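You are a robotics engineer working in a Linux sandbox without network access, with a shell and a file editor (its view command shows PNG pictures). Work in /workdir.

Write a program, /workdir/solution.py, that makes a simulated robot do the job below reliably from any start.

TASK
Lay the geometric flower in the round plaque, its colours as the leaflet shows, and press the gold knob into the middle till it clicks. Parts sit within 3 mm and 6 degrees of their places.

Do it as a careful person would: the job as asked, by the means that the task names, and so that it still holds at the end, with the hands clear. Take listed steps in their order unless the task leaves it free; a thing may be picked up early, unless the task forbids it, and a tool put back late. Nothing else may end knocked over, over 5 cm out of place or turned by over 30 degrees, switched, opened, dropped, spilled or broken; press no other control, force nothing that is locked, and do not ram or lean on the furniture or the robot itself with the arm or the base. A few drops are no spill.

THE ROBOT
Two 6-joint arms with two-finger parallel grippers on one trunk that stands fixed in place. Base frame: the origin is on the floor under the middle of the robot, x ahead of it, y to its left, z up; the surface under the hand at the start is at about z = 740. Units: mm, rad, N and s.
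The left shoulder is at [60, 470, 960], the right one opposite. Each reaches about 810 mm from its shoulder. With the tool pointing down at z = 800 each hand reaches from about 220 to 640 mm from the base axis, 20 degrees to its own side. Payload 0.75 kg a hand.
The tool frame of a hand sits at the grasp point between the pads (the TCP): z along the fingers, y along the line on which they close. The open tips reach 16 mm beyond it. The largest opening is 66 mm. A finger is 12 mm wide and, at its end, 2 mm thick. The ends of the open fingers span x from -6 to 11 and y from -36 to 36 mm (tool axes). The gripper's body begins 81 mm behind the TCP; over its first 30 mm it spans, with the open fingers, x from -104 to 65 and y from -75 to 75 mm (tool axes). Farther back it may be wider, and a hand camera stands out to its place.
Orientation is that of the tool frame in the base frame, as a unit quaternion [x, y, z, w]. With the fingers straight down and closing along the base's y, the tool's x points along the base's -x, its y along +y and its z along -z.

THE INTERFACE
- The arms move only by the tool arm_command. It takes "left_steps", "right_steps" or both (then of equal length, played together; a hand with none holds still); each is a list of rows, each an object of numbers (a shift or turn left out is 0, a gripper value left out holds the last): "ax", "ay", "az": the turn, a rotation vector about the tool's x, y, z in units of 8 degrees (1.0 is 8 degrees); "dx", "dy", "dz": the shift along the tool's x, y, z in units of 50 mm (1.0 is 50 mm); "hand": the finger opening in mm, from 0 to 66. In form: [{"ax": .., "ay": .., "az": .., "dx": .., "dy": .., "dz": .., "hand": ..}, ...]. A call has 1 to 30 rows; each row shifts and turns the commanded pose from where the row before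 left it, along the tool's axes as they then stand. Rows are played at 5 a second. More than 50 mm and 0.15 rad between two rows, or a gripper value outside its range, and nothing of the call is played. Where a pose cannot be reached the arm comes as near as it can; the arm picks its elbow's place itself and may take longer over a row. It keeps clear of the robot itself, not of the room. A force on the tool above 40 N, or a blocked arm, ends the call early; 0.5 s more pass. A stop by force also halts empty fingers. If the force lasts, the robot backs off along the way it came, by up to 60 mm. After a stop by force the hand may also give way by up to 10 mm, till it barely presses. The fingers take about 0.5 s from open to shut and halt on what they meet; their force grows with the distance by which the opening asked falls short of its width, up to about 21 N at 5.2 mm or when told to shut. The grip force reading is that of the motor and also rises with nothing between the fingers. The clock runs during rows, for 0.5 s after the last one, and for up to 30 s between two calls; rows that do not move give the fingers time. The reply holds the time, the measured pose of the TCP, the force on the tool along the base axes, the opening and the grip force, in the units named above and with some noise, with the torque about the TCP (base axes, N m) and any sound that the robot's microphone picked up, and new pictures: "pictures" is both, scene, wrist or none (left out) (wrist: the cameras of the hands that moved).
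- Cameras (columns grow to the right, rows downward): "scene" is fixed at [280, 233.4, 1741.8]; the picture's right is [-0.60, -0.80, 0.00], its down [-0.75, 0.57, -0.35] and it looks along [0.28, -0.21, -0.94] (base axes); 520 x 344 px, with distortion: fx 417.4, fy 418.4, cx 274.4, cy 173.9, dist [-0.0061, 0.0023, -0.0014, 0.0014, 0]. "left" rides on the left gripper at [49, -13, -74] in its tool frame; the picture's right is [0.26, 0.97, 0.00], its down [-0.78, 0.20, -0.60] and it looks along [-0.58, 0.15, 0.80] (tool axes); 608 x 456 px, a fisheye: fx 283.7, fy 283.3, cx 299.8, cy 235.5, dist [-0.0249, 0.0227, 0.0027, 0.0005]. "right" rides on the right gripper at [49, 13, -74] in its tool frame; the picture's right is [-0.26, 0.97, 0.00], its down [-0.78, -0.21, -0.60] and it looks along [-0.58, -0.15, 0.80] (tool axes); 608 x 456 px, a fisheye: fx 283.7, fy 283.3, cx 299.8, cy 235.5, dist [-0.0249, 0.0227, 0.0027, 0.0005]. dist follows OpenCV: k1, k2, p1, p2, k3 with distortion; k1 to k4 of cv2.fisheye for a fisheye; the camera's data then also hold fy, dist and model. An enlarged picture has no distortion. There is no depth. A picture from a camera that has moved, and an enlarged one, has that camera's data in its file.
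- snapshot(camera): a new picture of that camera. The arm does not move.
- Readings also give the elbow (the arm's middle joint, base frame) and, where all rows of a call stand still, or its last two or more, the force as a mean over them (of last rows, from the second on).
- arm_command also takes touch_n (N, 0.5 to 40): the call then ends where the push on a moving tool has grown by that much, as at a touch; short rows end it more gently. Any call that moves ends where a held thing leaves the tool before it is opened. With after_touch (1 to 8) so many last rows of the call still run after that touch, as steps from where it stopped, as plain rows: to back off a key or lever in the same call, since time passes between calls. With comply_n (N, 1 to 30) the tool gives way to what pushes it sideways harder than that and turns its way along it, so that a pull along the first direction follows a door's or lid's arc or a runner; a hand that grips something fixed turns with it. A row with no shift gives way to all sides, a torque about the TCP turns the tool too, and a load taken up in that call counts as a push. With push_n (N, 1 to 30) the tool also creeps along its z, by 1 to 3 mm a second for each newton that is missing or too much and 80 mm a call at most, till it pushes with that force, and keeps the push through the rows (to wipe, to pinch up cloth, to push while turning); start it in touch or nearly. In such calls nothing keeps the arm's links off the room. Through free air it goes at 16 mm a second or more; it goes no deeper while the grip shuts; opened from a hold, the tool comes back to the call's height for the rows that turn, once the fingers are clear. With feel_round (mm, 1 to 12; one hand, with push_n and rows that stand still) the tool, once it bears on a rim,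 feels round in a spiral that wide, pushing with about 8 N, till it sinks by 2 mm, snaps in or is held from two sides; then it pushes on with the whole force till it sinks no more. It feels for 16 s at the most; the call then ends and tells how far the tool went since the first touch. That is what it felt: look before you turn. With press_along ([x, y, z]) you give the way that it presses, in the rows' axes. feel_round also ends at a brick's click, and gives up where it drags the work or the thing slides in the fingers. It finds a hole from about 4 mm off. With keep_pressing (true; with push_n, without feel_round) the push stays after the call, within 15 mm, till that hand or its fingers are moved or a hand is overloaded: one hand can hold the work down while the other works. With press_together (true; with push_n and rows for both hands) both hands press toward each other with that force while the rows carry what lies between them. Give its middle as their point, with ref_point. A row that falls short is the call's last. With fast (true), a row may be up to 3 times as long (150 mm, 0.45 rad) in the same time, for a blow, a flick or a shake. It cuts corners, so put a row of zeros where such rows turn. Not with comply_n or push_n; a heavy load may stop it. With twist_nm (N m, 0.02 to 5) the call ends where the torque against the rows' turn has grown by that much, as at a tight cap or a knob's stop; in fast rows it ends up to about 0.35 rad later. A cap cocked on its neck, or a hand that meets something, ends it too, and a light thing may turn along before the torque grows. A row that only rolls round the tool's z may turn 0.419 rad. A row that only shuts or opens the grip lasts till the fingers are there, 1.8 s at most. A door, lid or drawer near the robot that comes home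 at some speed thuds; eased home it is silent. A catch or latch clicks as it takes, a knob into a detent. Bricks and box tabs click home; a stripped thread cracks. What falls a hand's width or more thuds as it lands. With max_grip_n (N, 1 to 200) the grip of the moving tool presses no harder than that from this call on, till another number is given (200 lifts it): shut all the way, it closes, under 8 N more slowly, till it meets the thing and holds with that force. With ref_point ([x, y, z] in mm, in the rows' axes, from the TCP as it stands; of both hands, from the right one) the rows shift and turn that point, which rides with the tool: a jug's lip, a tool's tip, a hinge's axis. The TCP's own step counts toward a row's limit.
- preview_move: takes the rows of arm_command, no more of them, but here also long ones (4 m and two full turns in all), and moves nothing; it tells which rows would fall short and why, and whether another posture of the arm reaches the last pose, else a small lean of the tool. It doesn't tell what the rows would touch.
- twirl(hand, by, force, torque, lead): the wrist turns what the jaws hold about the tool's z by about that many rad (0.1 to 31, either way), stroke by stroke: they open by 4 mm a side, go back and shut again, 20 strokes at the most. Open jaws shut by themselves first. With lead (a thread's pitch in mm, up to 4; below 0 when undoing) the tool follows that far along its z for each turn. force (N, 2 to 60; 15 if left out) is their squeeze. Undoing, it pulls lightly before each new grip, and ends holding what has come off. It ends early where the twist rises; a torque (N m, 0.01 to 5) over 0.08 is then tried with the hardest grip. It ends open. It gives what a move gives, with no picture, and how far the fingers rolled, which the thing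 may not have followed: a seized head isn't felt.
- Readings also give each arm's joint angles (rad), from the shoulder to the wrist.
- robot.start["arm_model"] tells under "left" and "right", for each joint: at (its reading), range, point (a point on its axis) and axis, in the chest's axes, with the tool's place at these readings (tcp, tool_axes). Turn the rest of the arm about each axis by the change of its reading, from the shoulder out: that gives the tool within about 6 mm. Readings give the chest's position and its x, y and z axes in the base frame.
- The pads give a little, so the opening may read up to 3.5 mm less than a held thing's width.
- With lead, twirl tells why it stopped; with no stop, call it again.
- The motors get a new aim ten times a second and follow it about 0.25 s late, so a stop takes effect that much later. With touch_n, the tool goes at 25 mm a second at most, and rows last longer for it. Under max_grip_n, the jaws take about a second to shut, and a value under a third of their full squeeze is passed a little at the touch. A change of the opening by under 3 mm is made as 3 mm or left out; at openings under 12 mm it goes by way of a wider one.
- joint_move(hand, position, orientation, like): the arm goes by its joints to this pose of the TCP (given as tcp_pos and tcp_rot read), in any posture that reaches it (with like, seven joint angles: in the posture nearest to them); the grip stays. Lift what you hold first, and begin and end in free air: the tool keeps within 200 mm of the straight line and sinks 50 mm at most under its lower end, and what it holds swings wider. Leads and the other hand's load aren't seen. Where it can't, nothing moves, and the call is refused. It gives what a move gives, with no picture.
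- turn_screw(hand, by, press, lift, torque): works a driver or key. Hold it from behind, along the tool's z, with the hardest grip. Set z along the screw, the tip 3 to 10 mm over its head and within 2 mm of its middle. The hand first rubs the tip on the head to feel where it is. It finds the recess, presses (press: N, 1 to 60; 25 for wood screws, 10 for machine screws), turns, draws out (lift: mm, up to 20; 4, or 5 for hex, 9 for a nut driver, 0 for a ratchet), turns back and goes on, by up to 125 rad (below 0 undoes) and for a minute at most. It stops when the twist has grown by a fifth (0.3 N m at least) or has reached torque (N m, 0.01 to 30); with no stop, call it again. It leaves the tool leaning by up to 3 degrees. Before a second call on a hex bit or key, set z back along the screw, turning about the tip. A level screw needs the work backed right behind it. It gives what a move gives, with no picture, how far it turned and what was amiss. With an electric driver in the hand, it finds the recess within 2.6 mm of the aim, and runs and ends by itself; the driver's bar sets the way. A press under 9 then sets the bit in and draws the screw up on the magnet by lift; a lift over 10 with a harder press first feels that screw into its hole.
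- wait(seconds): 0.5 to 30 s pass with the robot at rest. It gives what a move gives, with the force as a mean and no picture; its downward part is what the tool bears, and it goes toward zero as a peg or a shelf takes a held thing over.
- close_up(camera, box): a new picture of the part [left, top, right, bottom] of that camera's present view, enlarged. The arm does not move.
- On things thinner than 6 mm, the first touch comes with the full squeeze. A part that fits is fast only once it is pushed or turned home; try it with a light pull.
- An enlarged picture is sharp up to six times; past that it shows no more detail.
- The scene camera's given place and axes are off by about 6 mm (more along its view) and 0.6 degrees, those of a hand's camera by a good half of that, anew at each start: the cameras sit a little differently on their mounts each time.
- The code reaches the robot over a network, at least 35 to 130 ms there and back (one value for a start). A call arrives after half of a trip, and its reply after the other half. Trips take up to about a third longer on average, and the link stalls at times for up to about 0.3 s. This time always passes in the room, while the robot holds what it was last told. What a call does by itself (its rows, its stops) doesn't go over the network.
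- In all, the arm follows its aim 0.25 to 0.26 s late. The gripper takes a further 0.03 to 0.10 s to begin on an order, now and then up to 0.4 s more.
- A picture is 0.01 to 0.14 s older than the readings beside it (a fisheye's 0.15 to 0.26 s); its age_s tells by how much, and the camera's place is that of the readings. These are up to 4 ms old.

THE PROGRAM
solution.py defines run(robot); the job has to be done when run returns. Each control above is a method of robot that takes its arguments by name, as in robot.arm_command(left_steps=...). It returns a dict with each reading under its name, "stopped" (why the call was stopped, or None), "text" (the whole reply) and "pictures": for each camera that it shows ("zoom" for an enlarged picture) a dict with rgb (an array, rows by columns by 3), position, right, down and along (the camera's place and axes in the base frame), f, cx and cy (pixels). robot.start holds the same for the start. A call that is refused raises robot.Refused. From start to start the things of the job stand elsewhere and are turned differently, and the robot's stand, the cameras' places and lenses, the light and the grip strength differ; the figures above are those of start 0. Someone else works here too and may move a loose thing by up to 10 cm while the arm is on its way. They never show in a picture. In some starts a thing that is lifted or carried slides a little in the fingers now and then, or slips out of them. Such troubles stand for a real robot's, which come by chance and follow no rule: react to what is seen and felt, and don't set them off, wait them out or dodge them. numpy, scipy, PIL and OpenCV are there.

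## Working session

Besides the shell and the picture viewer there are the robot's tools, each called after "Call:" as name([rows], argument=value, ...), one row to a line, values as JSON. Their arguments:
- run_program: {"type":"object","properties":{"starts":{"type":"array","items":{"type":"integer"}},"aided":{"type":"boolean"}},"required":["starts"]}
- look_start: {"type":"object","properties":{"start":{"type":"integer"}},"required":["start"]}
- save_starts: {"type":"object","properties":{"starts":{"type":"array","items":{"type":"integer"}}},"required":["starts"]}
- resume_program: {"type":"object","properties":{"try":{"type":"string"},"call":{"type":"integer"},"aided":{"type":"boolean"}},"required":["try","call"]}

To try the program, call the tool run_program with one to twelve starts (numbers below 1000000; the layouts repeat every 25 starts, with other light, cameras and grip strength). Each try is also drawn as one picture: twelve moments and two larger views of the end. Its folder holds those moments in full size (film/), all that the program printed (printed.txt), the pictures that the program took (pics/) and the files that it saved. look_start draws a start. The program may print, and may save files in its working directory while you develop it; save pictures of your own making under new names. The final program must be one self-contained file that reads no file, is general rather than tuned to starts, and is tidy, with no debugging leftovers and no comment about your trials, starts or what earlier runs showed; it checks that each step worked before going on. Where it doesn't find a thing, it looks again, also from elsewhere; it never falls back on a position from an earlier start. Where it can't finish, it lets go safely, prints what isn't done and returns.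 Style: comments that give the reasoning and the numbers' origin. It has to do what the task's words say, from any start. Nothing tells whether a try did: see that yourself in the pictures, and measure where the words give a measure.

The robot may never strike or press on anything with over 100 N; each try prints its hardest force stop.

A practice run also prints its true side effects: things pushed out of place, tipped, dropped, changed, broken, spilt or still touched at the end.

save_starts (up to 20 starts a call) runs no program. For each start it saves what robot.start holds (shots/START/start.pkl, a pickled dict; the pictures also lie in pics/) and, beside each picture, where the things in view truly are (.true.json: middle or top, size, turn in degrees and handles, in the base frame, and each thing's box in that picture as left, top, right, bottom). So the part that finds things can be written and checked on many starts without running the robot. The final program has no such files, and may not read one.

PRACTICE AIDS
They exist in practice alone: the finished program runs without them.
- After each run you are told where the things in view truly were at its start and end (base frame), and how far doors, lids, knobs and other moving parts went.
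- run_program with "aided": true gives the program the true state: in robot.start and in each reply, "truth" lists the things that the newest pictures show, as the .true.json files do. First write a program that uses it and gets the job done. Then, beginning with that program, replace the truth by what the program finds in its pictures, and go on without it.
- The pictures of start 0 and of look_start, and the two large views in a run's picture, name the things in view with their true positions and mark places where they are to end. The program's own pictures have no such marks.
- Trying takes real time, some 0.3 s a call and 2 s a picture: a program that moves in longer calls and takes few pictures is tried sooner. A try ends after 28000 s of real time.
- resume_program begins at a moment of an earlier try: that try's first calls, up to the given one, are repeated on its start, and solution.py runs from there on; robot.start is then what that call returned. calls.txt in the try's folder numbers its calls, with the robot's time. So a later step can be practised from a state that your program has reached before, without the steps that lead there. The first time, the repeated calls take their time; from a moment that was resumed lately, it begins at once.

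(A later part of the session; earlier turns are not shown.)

View /workdir/runs/030_start43/film.png

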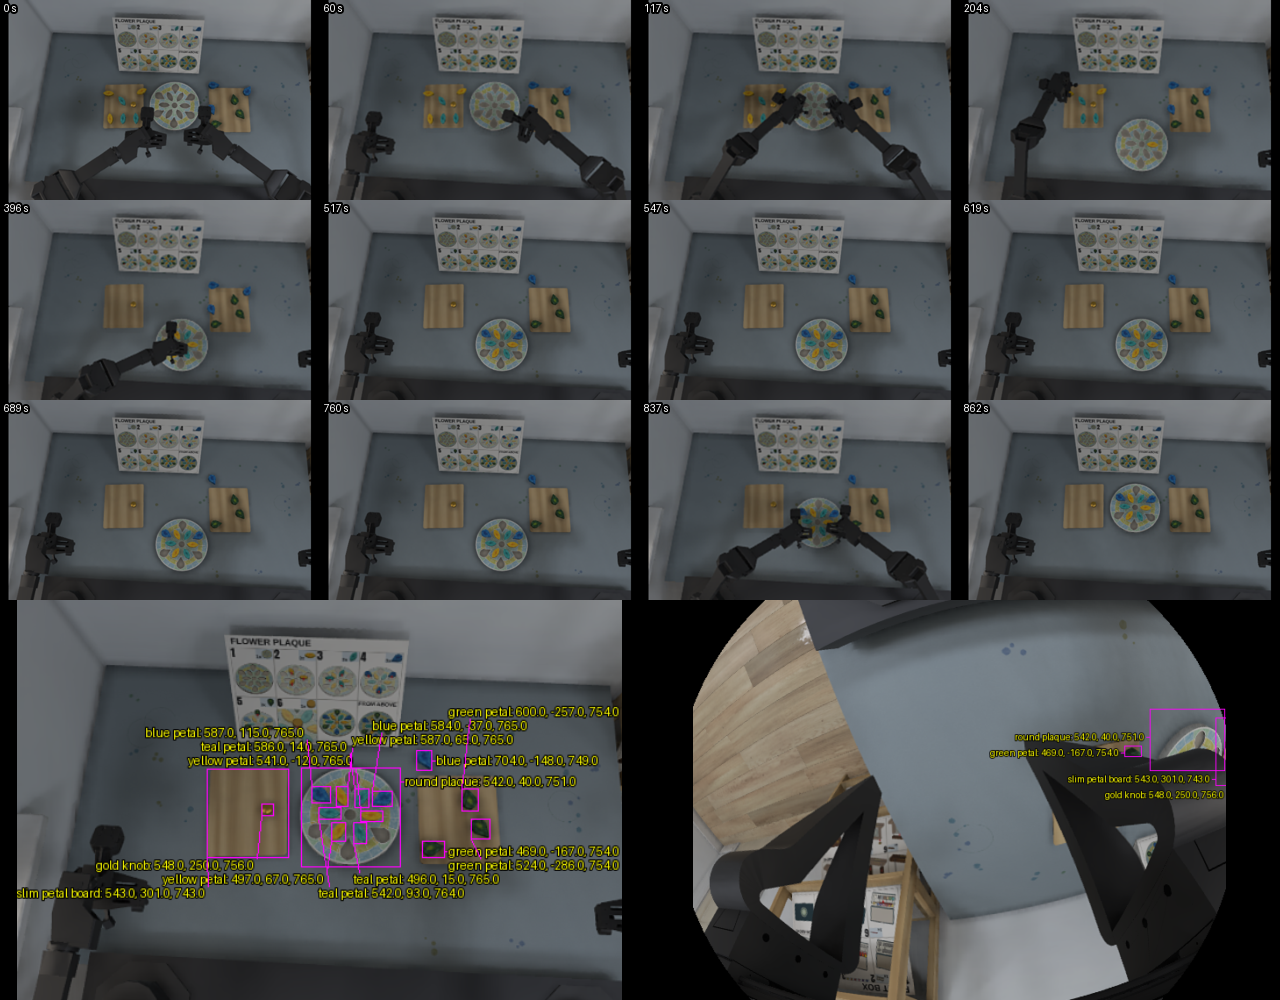

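```bash
cd /workdir/dev; ls; wc -l src/*; cat src/80_lay.py
```

```text
M.pkl
S.py
_all.py
acc.pkl
acc2.pkl
build.py
c1.py
c2.py
c3.py
c3_old.txt
c4.py
cam.py
d1.py
d2.py
d3.py
dbg.py
e1.py
e2.py
e3.py
e4.py
ed.py
g1.py
ins.py
k1.py
k1.txt
k2.py
k3.py
k4.py
k5.py
k6.py
k7.py
k8.py
k9.py
kin_006_start13.pkl
kin_006_start4.pkl
kn.py
l1.py
m.png
mont.py
mot.py
old70.py
pf.py
pf2.py
pl1.py
r.png
r1.py
r2.py
rect.py
sheet.py
sheet0.png
sheet18.png
sheet9.png
sol020.py
src
src_020
src_022
src_030
src_old
strips.pkl
summ.py
t.py
tpush.py
und.py
v1.py
v2.py
x1.py
x2.py
x3.py
x4.py
x5.py
x6.py
z.png
   144 src/10_geom.py
    51 src/20_shapes.py
   172 src/30_plaque.py
   317 src/40_parts.py
   278 src/50_arm.py
    69 src/55_calib.py
    84 src/60_scene.py
    47 src/62_leaflet.py
   130 src/65_grasp.py
   182 src/70_job.py
   152 src/75_slide.py
   327 src/80_lay.py
   109 src/90_run.py
  2062 total
# ---------------------------------------------------------------- Laying the parts

BETWEEN_FINGERS = [170, 70, 430, 330]  # the box of a hand's picture that shows a held part


class Load:
    """A part in a hand: its pose in the tool's frame, where it lay, and whether it has run into something."""

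    def __init__(self, kind, pose, origin):
        self.kind, self.pose, self.origin, self.bumped = kind, pose, origin, False


def is_holding(arm):
    return arm.load is not None and arm.width > 10  # no part is thinner than 16 mm


def same_turn(kind, pose, yaw):
    """The same part, with its frame turned by its symmetry to lie nearest to this yaw."""
    off = wrap(yaw - pose.yaw)
    return pose @ Pose.flat(0, 0, 0, off if kind.round else off - wrap(off, 2 * math.pi / kind.turns))


def pick(table, arm, kind, pose, grasp):
    """Take a part and lift it. A last look from 22 mm above the grasp leaves little room for the arm's errors."""
    table.travel(arm, pose @ grasp.approach, 66)
    arm.steer((pose @ grasp.approach).shifted(EZ * 22), step=12)
    seen = table.find(arm.look(), kind, pose, 15)
    if seen is None:
        raise Trouble(f"a {kind.name} is not where it was seen")
    seen = same_turn(kind, seen, pose.yaw)
    if abs(wrap(seen.yaw - pose.yaw)) > 0.25:
        raise Trouble(f"a {kind.name} has been turned")
    target = seen @ grasp.approach
    if not arm.reaches(target, 0.015):
        # Only a changed tilt can cause this, and the tilt is the least certain part of the pose.
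        target = Pose(pose.R, seen.p) @ grasp.approach
    arm.steer(target.shifted(EZ * 14), grip=grasp.opening)
    arm.steer(target, step=5)
    note('pick err', f1(arm.pose.p - target.p))
    # Friction makes small corrections overshoot, so a small miss is let be. Too low holds better than too high.
    for _ in range(3):
        if np.linalg.norm(arm.pose.p - target.p + 0.7 * EZ) > 2.7:
            arm.steer(target, force=NO_FORCE)
            note('pick err', f1(arm.pose.p - target.p))
    if arm.pose.p[2] > target.p[2] + 3.5:
        raise Trouble(f"a {kind.name} or something beside it is under a finger")
    middle = arm.pose.inv()(seen([0, 0, TIP_HEIGHT]))
    arm.set_grip(0)
    note('width', arm.width)
    # The pads give by up to 3.5 mm.
    if not kind.width - 5 < arm.width < (60 if grasp.lengthwise else kind.width + 3):
        raise Trouble(f"a {kind.name} did not come between the fingers")
    R = grasp.hold.R.T
    arm.load = Load(kind, Pose(R, (middle * [1, grasp.lengthwise, 1]) - R @ EZ * TIP_HEIGHT), seen)
    table.lift(arm)


def see_load(arm):
    """Measure anew how the part sits, as it may have slid. False if it does not sit square between the pads."""
    load = arm.load
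    if not is_holding(arm):
        raise Trouble(f"a {load.kind.name} slipped out of the fingers")
    picture = arm.look(BETWEEN_FINGERS)
    pose, share = measure_held(picture, load.kind, load.pose, load.bumped)
    note('held', f1(pose.p), f1((load.pose.inv() @ pose).p), f1(eul(load.pose.inv() @ pose)), f2(share))
    keep('held', pic=picture, name=load.kind.name, expected=load.pose, held=pose, share=share)
    if share > 0.5:
        load.pose = pose
    return share > 0.4


def insert(table, arm, seat):
    """Bring the held part to the floor of its pocket, by the seat's way. Returns whether it went in.

    Part and plaque are measured by the same camera from the same place, so the camera's errors cancel.
    """
    nose = EX * seat.nose * seat.length

    def tool(*stage):
        return plaque @ seat.pose(*stage) @ arm.load.pose.inv()

    def part():
        return (plaque @ seat.place).inv() @ arm.pose @ arm.load.pose

    def point():
        return part()(nose) - nose

    def hover(height, slack):
        for _ in range(4):
            note('hover', f1(point()), f1(eul(part())))
            if apart(arm.pose.p, tool(1, 1, -height).p) < slack:
                return True
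            arm.steer(tool(1, 1, -height))
        return apart(arm.pose.p, tool(1, 1, -height).p) < slack + 0.7

    plaque = table.plaque
    table.travel(arm, tool(1, 1, -20))
    if not see_load(arm):
        return False
    plaque = table.see_plaque(arm.look())
    # The laid parts stand 11 mm high, with 4 mm or more between them and the next one.
    if not hover(18, 4):
        return False
    arm.steer(tool(1, 1, -4))
    see_load(arm)
    plaque = table.see_plaque(arm.look())
    if not hover(4, 1.3):
        return False
    arm.load.bumped = True
    # The point dips in and is pushed forward. A few newtons guide the part, and do not turn it in the pads.
    ahead = (plaque @ seat.place).R[:, 0] * seat.nose
    arm.steer(tool(1, 1, min(3.5, seat.tilt * seat.length)), force=NO_FORCE, step=3)
    note('dip  ', f1(point()), f1(eul(part())), f1(arm.force))
    if point()[2] > -1.2:
        arm.steer(tool(1, 1, 3), force=-1.5 * EZ)
        note('dip  ', f1(point()), f1(eul(part())), f1(arm.force))
    arm.steer(tool(1, 0, 4), force=2.5 * ahead - 1.5 * EZ, step=2)
    note('ahead', f1(point()), f1(eul(part())), f1(arm.force))
    for down in (3, 6):
        if apart(point(), np.zeros(2)) > 5:
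            return False  # the point has not caught in the pocket's corner
        arm.steer(tool(0.75, 0, 5), tool(0.5, 0, POCKET_DEPTH), force=2.5 * ahead - down * EZ, step=2)
        note('half ', f1(point()), f1(part().p), f1(eul(part())), f1(arm.force))
        if part().p[2] < -POCKET_DEPTH / 2:
            break
    if apart(point(), np.zeros(2)) > 3.5:
        return False
    arm.steer(tool(0.25, 0, POCKET_DEPTH), tool(0, 0, POCKET_DEPTH), force=ahead - 5 * EZ)
    note('level', f1(part().p), f1(eul(part())), f1(arm.force))
    # With one end on the rim, its middle stays half a pocket's depth too high.
    return part().p[2] < -POCKET_DEPTH / 2 - 0.5


SPINS = sorted(np.arange(-6, 7) * 0.5, key=abs)


def free_spots(table, arm):
    """Bare places on the table near an arm: first those well off the plaque, which may have been moved."""
    spots = [np.array([x, y * arm.sign, TABLE_Z]) for x in range(280, 420, 25) for y in range(170, 440, 25)]
    # A part reaches 37 mm from its middle, and the open fingers as far.
    spots = [spot for spot in spots
             if apart(spot, table.plaque.p) > PLAQUE_RADIUS + 60 and apart(spot, arm.shoulder) > 310
             and np.linalg.norm(table.wood - spot[:2], axis=1).min(initial=99) > 40
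             and all(apart(spot, pose.p) > 75 for _, pose in table.loose)]
    return sorted(spots, key=lambda spot: (apart(spot, table.plaque.p) < PLAQUE_RADIUS + 130, apart(spot, arm.pose.p)))


def put_down(table, arm):
    """Lay the held part where the arm can take it with an upright hand, or else where it lay."""
    load, arm.load = arm.load, None
    hold, yaw = load.pose.inv(), (arm.pose @ load.pose).yaw - arm.bearing(arm.pose.p)
    places = (Pose.flat(*spot, yaw + spin + arm.bearing(spot)) for spot in free_spots(table, arm) for spin in SPINS)
    place = next((p for p in places if arm.reaches(p @ hold, 0.1) and body_is_clear(p @ hold, TABLE_Z + 20)),
                 load.origin)
    note('PUT DOWN', f1(place.p))
    table.travel(arm, place @ hold)
    arm.steer((place @ hold).shifted(EZ * 8))
    arm.steer(place @ hold, force=-2 * EZ, step=4)
    table.let_go(arm)
    table.loose.append((load.kind, place))


def take_askew(table, arm, kind, rough, pictures):
    """Take a part that lies on its side or leans on something, across the narrow way of its patch of colour."""
    floor = table.support(rough.p)
    patch = find_patch(pictures, kind.colour, np.r_[rough.p[:2], floor + 10], table.known_parts())
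    keep('patch', pics=pictures, name=kind.name, rough=rough, patch=patch)
    if patch is None:
        raise Trouble(f"a {kind.name} is not where it was seen")
    middle, yaw, width = patch
    bearing = arm.bearing(middle)
    target = arm.tips_at(np.r_[middle[:2], floor + 9], bearing + wrap(yaw - bearing, math.pi), 0.03)
    note('ASKEW', kind.name, f1(middle), f1(math.degrees(yaw)), f1(width))
    table.travel(arm, target, min(66, width + 22))
    arm.steer(target.shifted(EZ * 32))
    arm.steer(target.shifted(EZ * 16))
    if arm.feel_down(16):
        arm.steer(arm.pose.shifted(EZ * 2), force=NO_FORCE)
    arm.set_grip(0)
    note('width', arm.width)
    arm.load = Load(kind, target.inv() @ Pose.flat(*middle[:2], floor, yaw), rough)
    if not is_holding(arm):
        raise Trouble(f"a {kind.name} did not come between the fingers")
    arm.steer(raised(arm.pose, CARRY_Z + 10), step=12)


def lay_flat(table, arm):
    """Set such a part down on the bare table, where it can be found again lying flat.

    Held by its faces, it is let go at a lean of 43 degrees: a petal on its side tips over from 34 degrees on.
    """
    lean = 0.75 if arm.width < PART_HEIGHT + 4 else 0.0

    def is_clear(tool):
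        low = [point for point in tool(GRIPPER_BODY) if point[2] < TABLE_Z + 50]
        return (arm.reaches(tool, 0.15) and arm.reaches(raised(tool, CARRY_Z + 10), 0.15)
                and all(apart(point, table.plaque.p) > PLAQUE_RADIUS + 30 for point in low)
                and all(apart(point, pose.p) > 60 for point in low for _, pose in table.loose))

    tools = (Pose(tool_axes(arm.bearing(spot) + spin) @ turn(EX * side * lean), spot + EZ * 8) @ Pose(p=-FINGERTIP)
             for spot in free_spots(table, arm) for spin in SPINS for side in (1, -1))
    tool = next(filter(is_clear, tools), None)
    if tool is None:
        raise Trouble("there is no room to lay a part down")
    note('LAY FLAT', f1(tool(FINGERTIP)), lean, f1(eul(tool)), f1(math.degrees(arm.roll(tool))))
    arm.steer(raised(tool, CARRY_Z + 10), step=30)
    arm.steer(tool.shifted(EZ * 24))
    arm.feel_down(26)
    arm.steer(arm.pose, force=NO_FORCE)
    arm.set_grip(arm.width + 9)
    arm.load = None
    arm.steer(arm.pose @ Pose(p=-35 * EZ))
    table.stale = True


def check_seat(table, arm, kind, seat):
    """Look at a laid part slantwise and across its length, as that shows an end left on the rim."""
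    place = table.plaque @ seat.place
    bearing = arm.bearing(place.p)
    yaw = bearing + wrap(place.yaw + math.pi / 2 - bearing, math.pi)
    table.travel(arm, arm.tips_at(place.p - 45 * level(yaw) + EZ * (CARRY_Z - PLAQUE_Z), yaw, 0.03), 66)
    picture = arm.look()
    place = table.see_plaque(picture) @ seat.place
    # With one side on the hole's rim, the knob leans by 12 degrees or more.
    askew = kind.round and (place.inv() @ measure_part(picture, kind.sunk, place)[0]).tilt > 0.12
    if askew or not lies_in(picture, kind, place):
        raise Trouble(f"a {kind.name} does not lie in its pocket")


def choose_part(table, kind):
    """Take a loose part off the list, and name its arm: one on the plaque first, else the nearest."""
    def misses(pose):
        return sum(apart(pose.p, place) < SAME_PLACE for place in table.missed)

    def candidates():
        return [pose for other, pose in table.loose if other is kind]

    if all(misses(pose) > 1 for pose in candidates()):
        for picture in table.lookouts():
            spotted = spot_parts(picture, kind.colour, WORK_X, picture.pose.p[1] + np.array([-260, 260]), BOARD_Z)
            table.add_loose([(other, pose) for other, pose, _ in spotted], picture.pose.p)
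            if any(misses(pose) <= 1 for pose in candidates()):
                break
    if not candidates():
        raise Trouble(f"no loose {kind.name} is in sight and within reach")
    rough = min(candidates(), key=lambda pose: (misses(pose), -table.support(pose.p), table.distance(pose.p)))
    table.loose = [(other, pose) for other, pose in table.loose if pose is not rough]
    return table.nearest_arm(rough.p), rough


def plan_grasp(table, arm, kind, pose):
    """The grasp for a part, and the seat that it leads into; no seat if the part has to be laid down nearer first."""
    plans = []
    # The far pockets leave least choice of grasp, so they get the near parts, which leave most.
    pockets = sorted(table.open_pockets(kind), key=lambda k: -apart(table.pocket(k).p, arm.shoulder))
    for rank, index in enumerate(pockets):
        seats = all_seats(kind, index)
        grasp, direct, cost = choose_grasp(arm, kind, pose, table.known_parts(), table.plaque, seats)
        covered = any(apart(other.p, table.pocket(index).p) < 35 for _, other in table.loose)
        plans.append((cost + 0.5 * rank + 9 * covered, grasp, direct, seats))
    cost, grasp, direct, seats = min(plans, key=lambda plan: plan[0])
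    if grasp is None:
        raise Trouble(f"a {kind.name} lies out of reach")
    note('PLAN', kind.name, 'pocket', seats[0].index, 'direct', direct, 'lengthwise', grasp.lengthwise, f2(grasp.key), 'cost', f1(cost), 'opening', f1(grasp.opening))
    return grasp, best_seat(arm, table.plaque, seats, grasp.hold) if direct else None


def lay(table, kind):
    """Bring one loose part of a kind into one of its pockets, or else to a place where it can be held better."""
    arm, rough = choose_part(table, kind)
    table.missed.append(rough.p)  # till it is in the hand; after a trouble, another part is then tried first
    pictures = []
    # The part is looked for from 70 mm above, and if need be once more from the side.
    for aside in (0, 1.3 * arm.sign):
        table.travel(table.use(arm), arm.reaching(rough.p + EZ * 70, arm.bearing(rough.p) + aside, 0.03), 66)
        pictures.append(arm.look())
        pose = table.find(pictures[-1], kind, rough, 70)
        if pose:
            break
    else:
        take_askew(table, arm, kind, rough, pictures)
        lay_flat(table, arm)
        return
    # If what was found is a neighbour, the part that was looked for takes its place on the list.
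    table.loose = [(other, rough if other is kind and apart(place.p, pose.p) < SAME_PLACE else place)
                   for other, place in table.loose]
    grasp, seat = plan_grasp(table, arm, kind, pose)
    pick(table, arm, kind, pose, grasp)
    table.missed.pop()
    if kind is KNOB:
        table.clicks_before_knob = table.link.clicks
    if not (seat and any(insert(table, arm, seat) for _ in range(3))):
        put_down(table, arm)
        return
    table.let_go(arm)
    if not (kind is KNOB and table.clicked):
        check_seat(table, arm, kind, seat)
    table.seated.add(seat.index)


KNOB_TOP = PART_HEIGHT + Knob.DOME - POCKET_DEPTH


def press_knob(table):
    """Press on the seated knob with closed fingertips, harder and harder, till it clicks. True if it has."""
    if table.clicked:
        return True
    arm = table.use(min(table.arms, key=lambda arm: (arm in table.parked, apart(table.plaque.p, arm.shoulder))))
    table.travel(arm, arm.tips_at(table.plaque.p + EZ * 50, None, 0.1), 66)
    dome = arm.tips_at(table.see_plaque(arm.look())(EZ * KNOB_TOP), None, 0.1)
    arm.steer(dome.shifted(EZ * 12), grip=0)
    for _ in range(3):
        arm.steer(dome.shifted(EZ * 5))
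        if apart(arm.pose.p, dome.p) < 1.5:
            break
    arm.steer(dome, force=-3 * EZ, step=3)
    note('dome', f1(arm.pose.p - dome.p), f1(arm.force))
    touch = arm.pose
    # Push fits take 5 to 45 N, and the robot stops by itself at 40. Fingers that sink by 8 mm have slid off the dome.
    for force in range(8, 44, 5):
        arm.steer(touch, force=-force * EZ)
        note('press', force, f1(arm.pose.p - dome.p), f1(arm.force), table.link.clicks)
        if table.clicked or arm.pose.p[2] < touch.p[2] - 8:
            break
    table.let_go(arm)
    table.stale = True
    return table.clicked
```

```bash
cd /workdir/dev; cat src/50_arm.py src/65_grasp.py
```

```text
# ---------------------------------------------------------------- The arms

class Trouble(Exception):
    """A step did not go as planned."""


# A fit to a picture that shows something quite different can end in a numeric error; that is one more failed look.
FAULTS = (Trouble, ArithmeticError, LookupError, ValueError, cv2.error)


class Link:
    """The robot's controls, with an ear on every reply."""

    def __init__(self, robot):
        self.robot, self.start, self.clicks = robot, robot.start, 0

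    def call(self, control, **arguments):
        try:
            reply = getattr(self.robot, control)(**arguments)
        except self.robot.Refused as refusal:
            raise Trouble(f"the robot refused a call: {refusal}") from refusal
        self.clicks += len(re.findall(r"heard:.*(?:snap|click)", reply["text"]))
        return reply

    def picture(self, camera, box, white):
        if box is None:
            return Picture(self.call("snapshot", camera=camera)["pictures"][camera], white)
        return Picture(self.call("close_up", camera=camera, box=[int(v) for v in box])["pictures"]["zoom"], white)


POINTING_DOWN = np.diag([-1.0, 1.0, -1.0])
FINGERTIP = np.array([0.0, 0.0, 16.0])
# Outer points of the hand in the tool's frame, from its data: the fingers' rails, the camera, the box opposite
# to it, and the wrist.
GRIPPER_BODY = np.array([(x, y * side, z) for side in (-1, 1) for x, y, z in (
    (25, 75, -81), (-25, 75, -81), (65, 25, -74), (-104, 30, -100), (40, 40, -160), (-40, 40, -160))])
# The robot does not let its hands into this corner before its own stand.
STAND_FRONT, STAND_TOP = 172.0, 875.0
# N mm per rad of each joint. At the tool they make 2.3 N/mm upward, 1 N/mm outward and only 0.3 N/mm sideways.
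STIFFNESS = 1e3 * np.array([80, 330, 300, 30, 115, 30])
NO_FORCE = np.zeros(3)


def tool_axes(yaw, fingers=-EZ):
    """Tool orientation with the fingers along a vector and the camera looking toward yaw."""
    return swing(-EZ, fingers) @ turn(EZ * yaw) @ POINTING_DOWN


def tool_yaw(R):
    return heading(-(swing(R[:, 2], -EZ) @ R)[:, 0])


class Arm:
    """One arm, with three poses of its tool: the aim that it was sent, the reading, and the true pose.

    The reading differs from the aim by the joints' sag and friction, which steer makes up for. The true pose
    differs from the reading by errors: six joint offsets and a shift, then the camera's turn and shift on its mount.
    """

    def __init__(self, link, side):
        self.link, self.side = link, side
        start = link.start
        model = start["arm_model"][side]
        points = np.array(model["point"])
        self.shoulder = points[1] + start["chest position"]
        self.sign = np.sign(self.shoulder[1])
        self.upper, self.fore, self.hand = np.linalg.norm(np.diff([*points[[1, 3, 5]], model["tcp"]], axis=0), axis=1)
        upper_arm = unit(points[3] - points[1])
        self.lowest_elbow = math.asin(upper_arm[2]) - (model["range"][1][1] - model["at"][1])
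        self.errors = np.zeros(15)
        self.white = self.load = None
        self.take(start)
        # slack tells, from -1 to 1, where in its band of friction each joint stands.
        self.aim, self.slack, self.sag = self.read, np.zeros(6), np.zeros(6)
        self.mount = self.read.inv() @ Picture(start["pictures"][side]).pose

    def take(self, reply):
        self.read = Pose(Rotation.from_quat(reply[self.side + "_tcp_rot"]).as_matrix(), reply[self.side + "_tcp_pos"])
        self.width = reply[self.side + "_width"]
        self.force = np.array(reply[self.side + "_contact_force"])

    def wrist(self, pose):
        return pose.p - self.hand * pose.R[:, 2]

    def stretch(self, pose):
        return np.linalg.norm(self.wrist(pose) - self.shoulder)

    def bearing(self, point):
        return heading(np.asarray(point)[:2] - self.shoulder[:2])

    def roll(self, pose):
        return wrap(tool_yaw(pose.R) - self.bearing(self.wrist(pose)))

    def joints(self, pose):
        """A point and the direction of each joint's axis, with the elbow up."""
        wrist = self.wrist(pose)
        span = self.stretch(pose)
        out = (wrist - self.shoulder) / span
        across = unit(np.cross(EZ, out))
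        along = min((span ** 2 + self.upper ** 2 - self.fore ** 2) / (2 * span), self.upper - 1)
        elbow = self.shoulder + along * out + math.sqrt(self.upper ** 2 - along ** 2) * np.cross(out, across)
        forearm, fingers = unit(wrist - elbow), pose.R[:, 2]
        return [(self.shoulder, EZ), (self.shoulder, across), (elbow, across),
                (wrist, forearm), (wrist, unit(np.cross(forearm, fingers))), (wrist, fingers)]

    def reaches(self, pose, margin):
        """Whether the joints can bring the tool to this true pose; margin is an angle left to their stops."""
        read = self.reading(pose)
        if self.stretch(read) > self.upper + self.fore - 8 - 200 * margin or abs(self.roll(read)) > 2.9 - 3 * margin:
            return False
        body = read(GRIPPER_BODY)
        if ((body[:, 0] < STAND_FRONT) & (body[:, 2] < STAND_TOP)).any():
            return False
        _, (_, across), (elbow, _), (_, forearm), (_, wrist_axis), (_, fingers) = self.joints(read)
        bend = math.atan2(np.cross(forearm, fingers) @ across, forearm @ fingers)
        spin = heading(wrist_axis @ read.R[:, [1, 0]])
        # With the fingers in line with the forearm, two of the wrist's joints fall together.
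        if not 0.2 + margin < bend < 2.0 or abs(spin) > 3.0 - 3 * margin:
            return False
        return math.asin((elbow[2] - self.shoulder[2]) / self.upper) > self.lowest_elbow + 0.01 + margin

    def reaching(self, point, yaw, margin, least=0.0):
        """A tool pose at this point that leans outward no more than it has to; yaw None looks outward."""
        out = self.bearing(point)
        for lean in np.arange(least, 0.8, 0.035):
            fingers = math.sin(lean) * level(out) - math.cos(lean) * EZ
            pose = Pose(tool_axes(out if yaw is None else yaw, fingers), point)
            if self.reaches(pose, margin):
                return pose
        raise Trouble(f"a place is beyond the {self.side} arm's reach")

    def tips_at(self, point, yaw, margin):
        """The same, with the fingertips at the point."""
        pose = self.reaching(point + EZ * FINGERTIP[2], yaw, margin + 0.01)
        return pose.shifted(point - pose(FINGERTIP))

    def jacobian(self, read):
        return np.array([np.r_[np.cross(axis, read.p - point), axis] for point, axis in self.joints(read)]).T

    def joint_changes(self, start, end):
        """How far each joint turns from a pose to one nearby."""
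        return np.linalg.solve(self.jacobian(start), np.r_[end.p - start.p, turn_vector(end.R @ start.R.T)])

    def bent(self, read, angles):
        """The pose after each joint has turned by a small angle."""
        fix = Pose()
        for (point, axis), angle in zip(self.joints(read), angles):
            R = turn(axis * angle)
            fix = fix @ Pose(R, point - R @ point)
        return fix @ read

    def dead_band(self, read):
        """How far each joint trails its aim by friction; at the shoulder this grows with the arm's leverage."""
        return np.array([0.002, 2.8e-5 * apart(read.p, self.shoulder), 0.005, 0.002, 0.002, 0.002])

    def true(self, read, errors=None):
        errors = self.errors if errors is None else errors
        return self.bent(read, errors[:6]).shifted(errors[6:9])

    def reading(self, pose):
        read = pose
        for _ in range(3):
            read = read @ self.true(read).inv() @ pose
        return read

    def camera_mount(self, errors):
        return Pose(turn(errors[9:12]) @ self.mount.R, self.mount.p + errors[12:15])

    @property
    def pose(self):
        return self.true(self.read)

    @property
    def lag(self):
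        return self.read.p - self.aim.p

    def route(self, start, end, step):
        """Poses on a straight line; the roll is blended against the arm's plane, so never through its stop."""
        roll = self.roll(start)
        rolled = self.roll(end) - roll
        lean = turn_vector(swing(start.R[:, 2], end.R[:, 2]))
        swung = wrap(self.bearing(self.wrist(end)) - self.bearing(self.wrist(start))) + rolled
        count = math.ceil(max(1, np.linalg.norm(end.p - start.p) / step, math.hypot(swung, *lean) / 0.115))
        poses = []
        for s in np.arange(1, count + 1) / count:
            p, fingers = start.p + s * (end.p - start.p), turn(s * lean) @ start.R[:, 2]
            poses.append(Pose(tool_axes(self.bearing(p - self.hand * fingers) + roll + s * rolled, fingers), p))
        return poses

    def rows(self, aims):
        """Rows of arm_command that lead through these aims, one a row unless that passes 50 mm or 0.15 rad."""
        rows, last = [], self.aim
        for aim in aims:
            step = last.inv() @ aim
            spin = turn_vector(step.R)
            parts = math.ceil(max(1, np.linalg.norm(spin) / 0.145, np.linalg.norm(step.p) / 48))
            for k in range(parts):
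                values = np.r_[turn(-spin * k / parts) @ step.p / 50, np.degrees(spin) / 8] / parts
                rows.append(dict(zip(("dx", "dy", "dz", "ax", "ay", "az"), map(float, values))))
            last = aim
        return rows

    def move(self, pose, step=35, grip=None, rest=0):
        """Send the aim to a pose, for moves in free air where a centimetre does not matter."""
        play({self: self.route(self.aim, self.reading(pose), step)}, grip, rest)
        if rest:
            self.learn_sag(1)

    def steer(self, *poses, force=None, step=8, grip=None):
        """Bring the tool itself, not just its aim, through these poses; force is what it shall push with there.

        The force comes from the joints' own give, so the tool moves on by force / stiffness if nothing holds it.
        """
        reads, aims, slack = [self.read], [], self.slack
        for pose in poses:
            reads += self.route(reads[-1], self.reading(pose), step)
        for last, read in zip(reads, reads[1:]):
            # A joint that has to turn by more than a milliradian is dragged to the far side of its band.
            slack = np.clip(slack - self.joint_changes(last, read) / 0.001, -1, 1)
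            bend = 0 if force is None else self.jacobian(read)[:3].T @ force / STIFFNESS
            aims.append(self.bent(read, bend - self.sag - slack * self.dead_band(read)))
        play({self: aims}, grip, rest=3)
        keep('steer', side=self.side, goal=reads[-1], start=reads[0], read=self.read, aim=self.aim, force=force, stretch=self.stretch(reads[-1]), F=self.force)
        if force is None:
            self.learn_sag(0.6)

    def learn_sag(self, weight):
        """In free air, what friction does not explain of the lag is sag; 0.05 rad is more than any payload makes."""
        sag = self.joint_changes(self.aim, self.read) - self.slack * self.dead_band(self.read)
        self.sag += weight * (sag / max(1, abs(sag).max() / 0.05) - self.sag)

    def feel_down(self, most):
        """After a move downward, go on down till the hand stops following; False if it met nothing.

        The arm gives by 1 mm for 2.3 N, so steps of 4 mm end with a push of 6 to 15 N.
        """
        for _ in range(math.ceil(most / 4)):
            height = self.read.p[2]
            play({self: [self.aim.shifted(-4 * EZ)]}, rest=3)
            note('feel', f1(height - self.read.p[2]), f1(self.force))
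            if height - self.read.p[2] < 1.5:
                return True
        return False

    def set_grip(self, width):
        play({self: []}, min(66, width), rest=2)

    def look(self, box=None):
        """A picture of the hand's camera; its pose is the true one as far as it is known."""
        picture = self.link.picture(self.side, box, self.white)
        picture.read = picture.pose @ self.mount.inv()
        picture.tool = self.true(picture.read)
        picture.pose = picture.tool @ self.camera_mount(self.errors)
        return picture


def play(moves, grip=None, rest=0):
    """Send one arm or both through their aims; rest rows of standing still let them catch up."""
    rows = {arm: arm.rows(aims) for arm, aims in moves.items()}
    count = max(map(len, rows.values())) + rest
    for arm_rows in rows.values():
        arm_rows += [{"dx": 0.0} for _ in range(count - len(arm_rows))]
        if grip is not None:
            arm_rows[0]["hand"] = float(grip)
    link = next(iter(moves)).link
    for k in range(0, count, 30):
        reply = link.call("arm_command", **{arm.side + "_steps": rows[arm][k:k + 30] for arm in moves})
        for arm in moves:
            arm.take(reply)
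        if reply["stopped"] or "out of reach" in reply["text"]:
            # After a stop, the next rows count from where the hand is.
            for arm in moves:
                arm.aim = arm.read
            raise Trouble(reply["stopped"] or "a hand fell short of its way")
    for arm, aims in moves.items():
        for aim in aims:
            arm.slack = np.clip(arm.slack - arm.joint_changes(arm.aim, aim) / arm.dead_band(aim), -1, 1)
            arm.aim = aim
# ---------------------------------------------------------------- Ways to take a part and to put it in

# The fingertips end this far over a part's bottom, so they stay 2.5 mm over the plaque when it is in its pocket.
TIP_HEIGHT = POCKET_DEPTH + 2.5
# Points of an open finger, from its pad outward: it tapers from 9 mm to 3 mm over its last 26 mm.
FINGER = np.array([(x, y, z) for x in (-7, 2, 11) for z, thick in ((16, 3), (8, 5), (0, 7), (-10, 9))
                   for y in (0, thick)], float)


def grasp_pose(flip, pitch):
    """The tool in a part's frame: pads on its flats, leaning along its length."""
    R = turn(EY * pitch) @ tool_axes(flip)
    return Pose(R, EZ * (TIP_HEIGHT + 3 * abs(math.sin(pitch))) - R @ FINGERTIP)


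class Grasp:
    """A way to take a part: the tool in the part's frame as it comes, and once the pads have squared the part.

    twist and roll are what the pads have to square; gap is the room beside each open finger.
    The cost is 0 for an upright, square grasp with 8 mm of room, and about 3 for one that is just tolerable.
    """

    def __init__(self, kind, flip, pitch, yaw, twist, roll, gap):
        self.key, self.lengthwise = (flip, pitch), yaw != 0 and not kind.round
        self.hold = Pose(turn(EZ * yaw * self.lengthwise)) @ grasp_pose(flip, pitch)
        extent = (lifted(kind.outline) @ turn(EZ * (yaw + twist)))[:, 1]
        self.opening = min(66.0, np.ptp(extent) + 2 * gap)
        middle = level(yaw + twist + math.pi / 2) * (extent.max() + extent.min()) / 2
        R = turn(EZ * (yaw + twist)) @ turn(EX * roll) @ grasp_pose(flip, pitch).R
        self.approach = Pose(R, self.hold(FINGERTIP) + middle - R @ FINGERTIP)
        self.cost = 3 * pitch ** 2 + 4 * abs(twist) + 7 * abs(roll) + 3 * self.lengthwise + 0.15 * (8 - gap)


@functools.lru_cache(maxsize=None)
def all_grasps(kind):
    """Cheapest first. A petal turns square between closing pads from 20 degrees off.

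    Its pointed ends give no such hold: taken lengthwise, it is only carried to a better place.
    """
    flips, pitches = (0, math.pi), np.radians(np.arange(-48, 49, 4))
    if kind is KNOB:
        # The camera is kept 25 degrees or more off the knob's axis, so that the rim shows how it is held.
        ways, flips, pitches = [(yaw, 0, 0) for yaw in np.arange(18) * math.pi / 9], (0,), pitches[pitches < 0.1]
    else:
        ways = ([(0, twist, roll) for twist in (0, -0.17, 0.17, -0.35, 0.35) for roll in (0, -0.17, 0.17)]
                + [(math.pi / 2, 0, roll) for roll in (0, -0.12, 0.12)])
    choices = itertools.product(flips, pitches, ways, (8, 4.5))
    return sorted((Grasp(kind, flip, pitch, *way, gap) for flip, pitch, way, gap in choices), key=lambda g: g.cost)


def body_is_clear(tool, top):
    return tool(GRIPPER_BODY)[:, 2].min() > top


def finger_room(tool, opening, parts):
    """Least sideways distance between the open fingers and these parts."""
    points = tool(np.vstack([(FINGER + [0, opening / 2, 0]) * [1, side, 1] for side in (-1, 1)]))
    room = 99.0
    for kind, pose in parts:
        local = pose.inv()(points)
        local = local[local[:, 2] < kind.height + 4]
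        room = ((local[:, None, :2] - kind.outline) * kind.normals).sum(2).max(1).min(initial=room)
    return room


class Seat:
    """A part's way into a pocket: pointed end first, like a foot into a shoe. nose is that end's side of x.

    The pocket leaves 0.5 mm a side, and the arm comes to rest about 1 mm from where it is sent. But held
    back by 4 mm, a dipped point has over 2 mm of room a side; pushed forward, it is centred by the pocket's
    corner, and as the part comes level its sides follow.
    """

    def __init__(self, kind, index, yaw, nose):
        self.index, self.nose = index, nose
        self.place = POCKETS[index][1] @ Pose.flat(0, 0, 0, yaw)
        self.length = (kind.outline[:, 0] * nose).max()
        # With the point 4.5 mm deep, the part's widest place then meets the rim.
        self.tilt = min(0.15, 4.5 / (self.length + 5))
        self.back = 3.0 if kind.round else 4.0

    def pose(self, tilt, back, depth):
        """The part in the plaque's frame, with these shares of the tilt and the way back, and its point so deep."""
        point = [self.nose * (self.length - self.back * back), 0, -depth]
        tipped = Pose(turn(EY * self.nose * self.tilt * tilt), point)
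        return self.place @ tipped @ Pose(p=[-self.nose * self.length, 0, 0])


def all_seats(kind, index):
    """The knob may go in at each sixth of a turn: the fingers then stand between the petals' points."""
    if kind.turns == 1:
        return [Seat(kind, index, 0, -1)]
    turns = 6 if kind is KNOB else 2
    return [Seat(kind, index, k * 2 * math.pi / turns, nose) for k in range(turns) for nose in (-1, 1)]


def strain(arm, tool):
    """The cost of a nearly straight elbow, with which the arm follows its aim badly."""
    return 0.02 * max(0, arm.stretch(tool) - 570)


def best_seat(arm, plaque, seats, hold):
    """The seat that a part, held like this, can be brought into with the hand most upright; or None."""
    best, least = None, math.inf
    for seat in seats:
        tools = [plaque @ seat.pose(*stage) @ hold for stage in ((1, 1, 3), (0, 0, POCKET_DEPTH))]
        cost = max(math.pi - tool.tilt + strain(arm, tool) for tool in tools) + 0.05 * abs(arm.roll(tools[1]))
        if cost < least and all(body_is_clear(tool, PLAQUE_Z + 20) and arm.reaches(tool, 0.06) for tool in tools):
            best, least = seat, cost
    return best


def choose_grasp(arm, kind, pose, others, plaque, seats):
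    """The cheapest grasp, whether it leads straight into a seat (else the part is laid down nearer), and its cost."""
    leads, best = {}, (None, False, 99.0)
    others = [(other, place) for other, place in others if apart(place.p, pose.p) < 90]
    for grasp in all_grasps(kind):
        if grasp.cost >= best[2]:
            break
        tool = pose @ grasp.approach
        if not (body_is_clear(tool, TABLE_Z + 28) and arm.reaches(tool, 0.03)):
            continue
        if not grasp.lengthwise and grasp.key not in leads:
            leads[grasp.key] = best_seat(arm, plaque, seats, grasp.hold) is not None
        direct = not grasp.lengthwise and leads[grasp.key]
        squeeze = max(0, 4 - finger_room(tool, grasp.opening, others))
        cost = grasp.cost + 3 * (not direct) + strain(arm, tool) + 0.6 * squeeze
        if cost < best[2]:
            best = grasp, direct, cost
    return best
```

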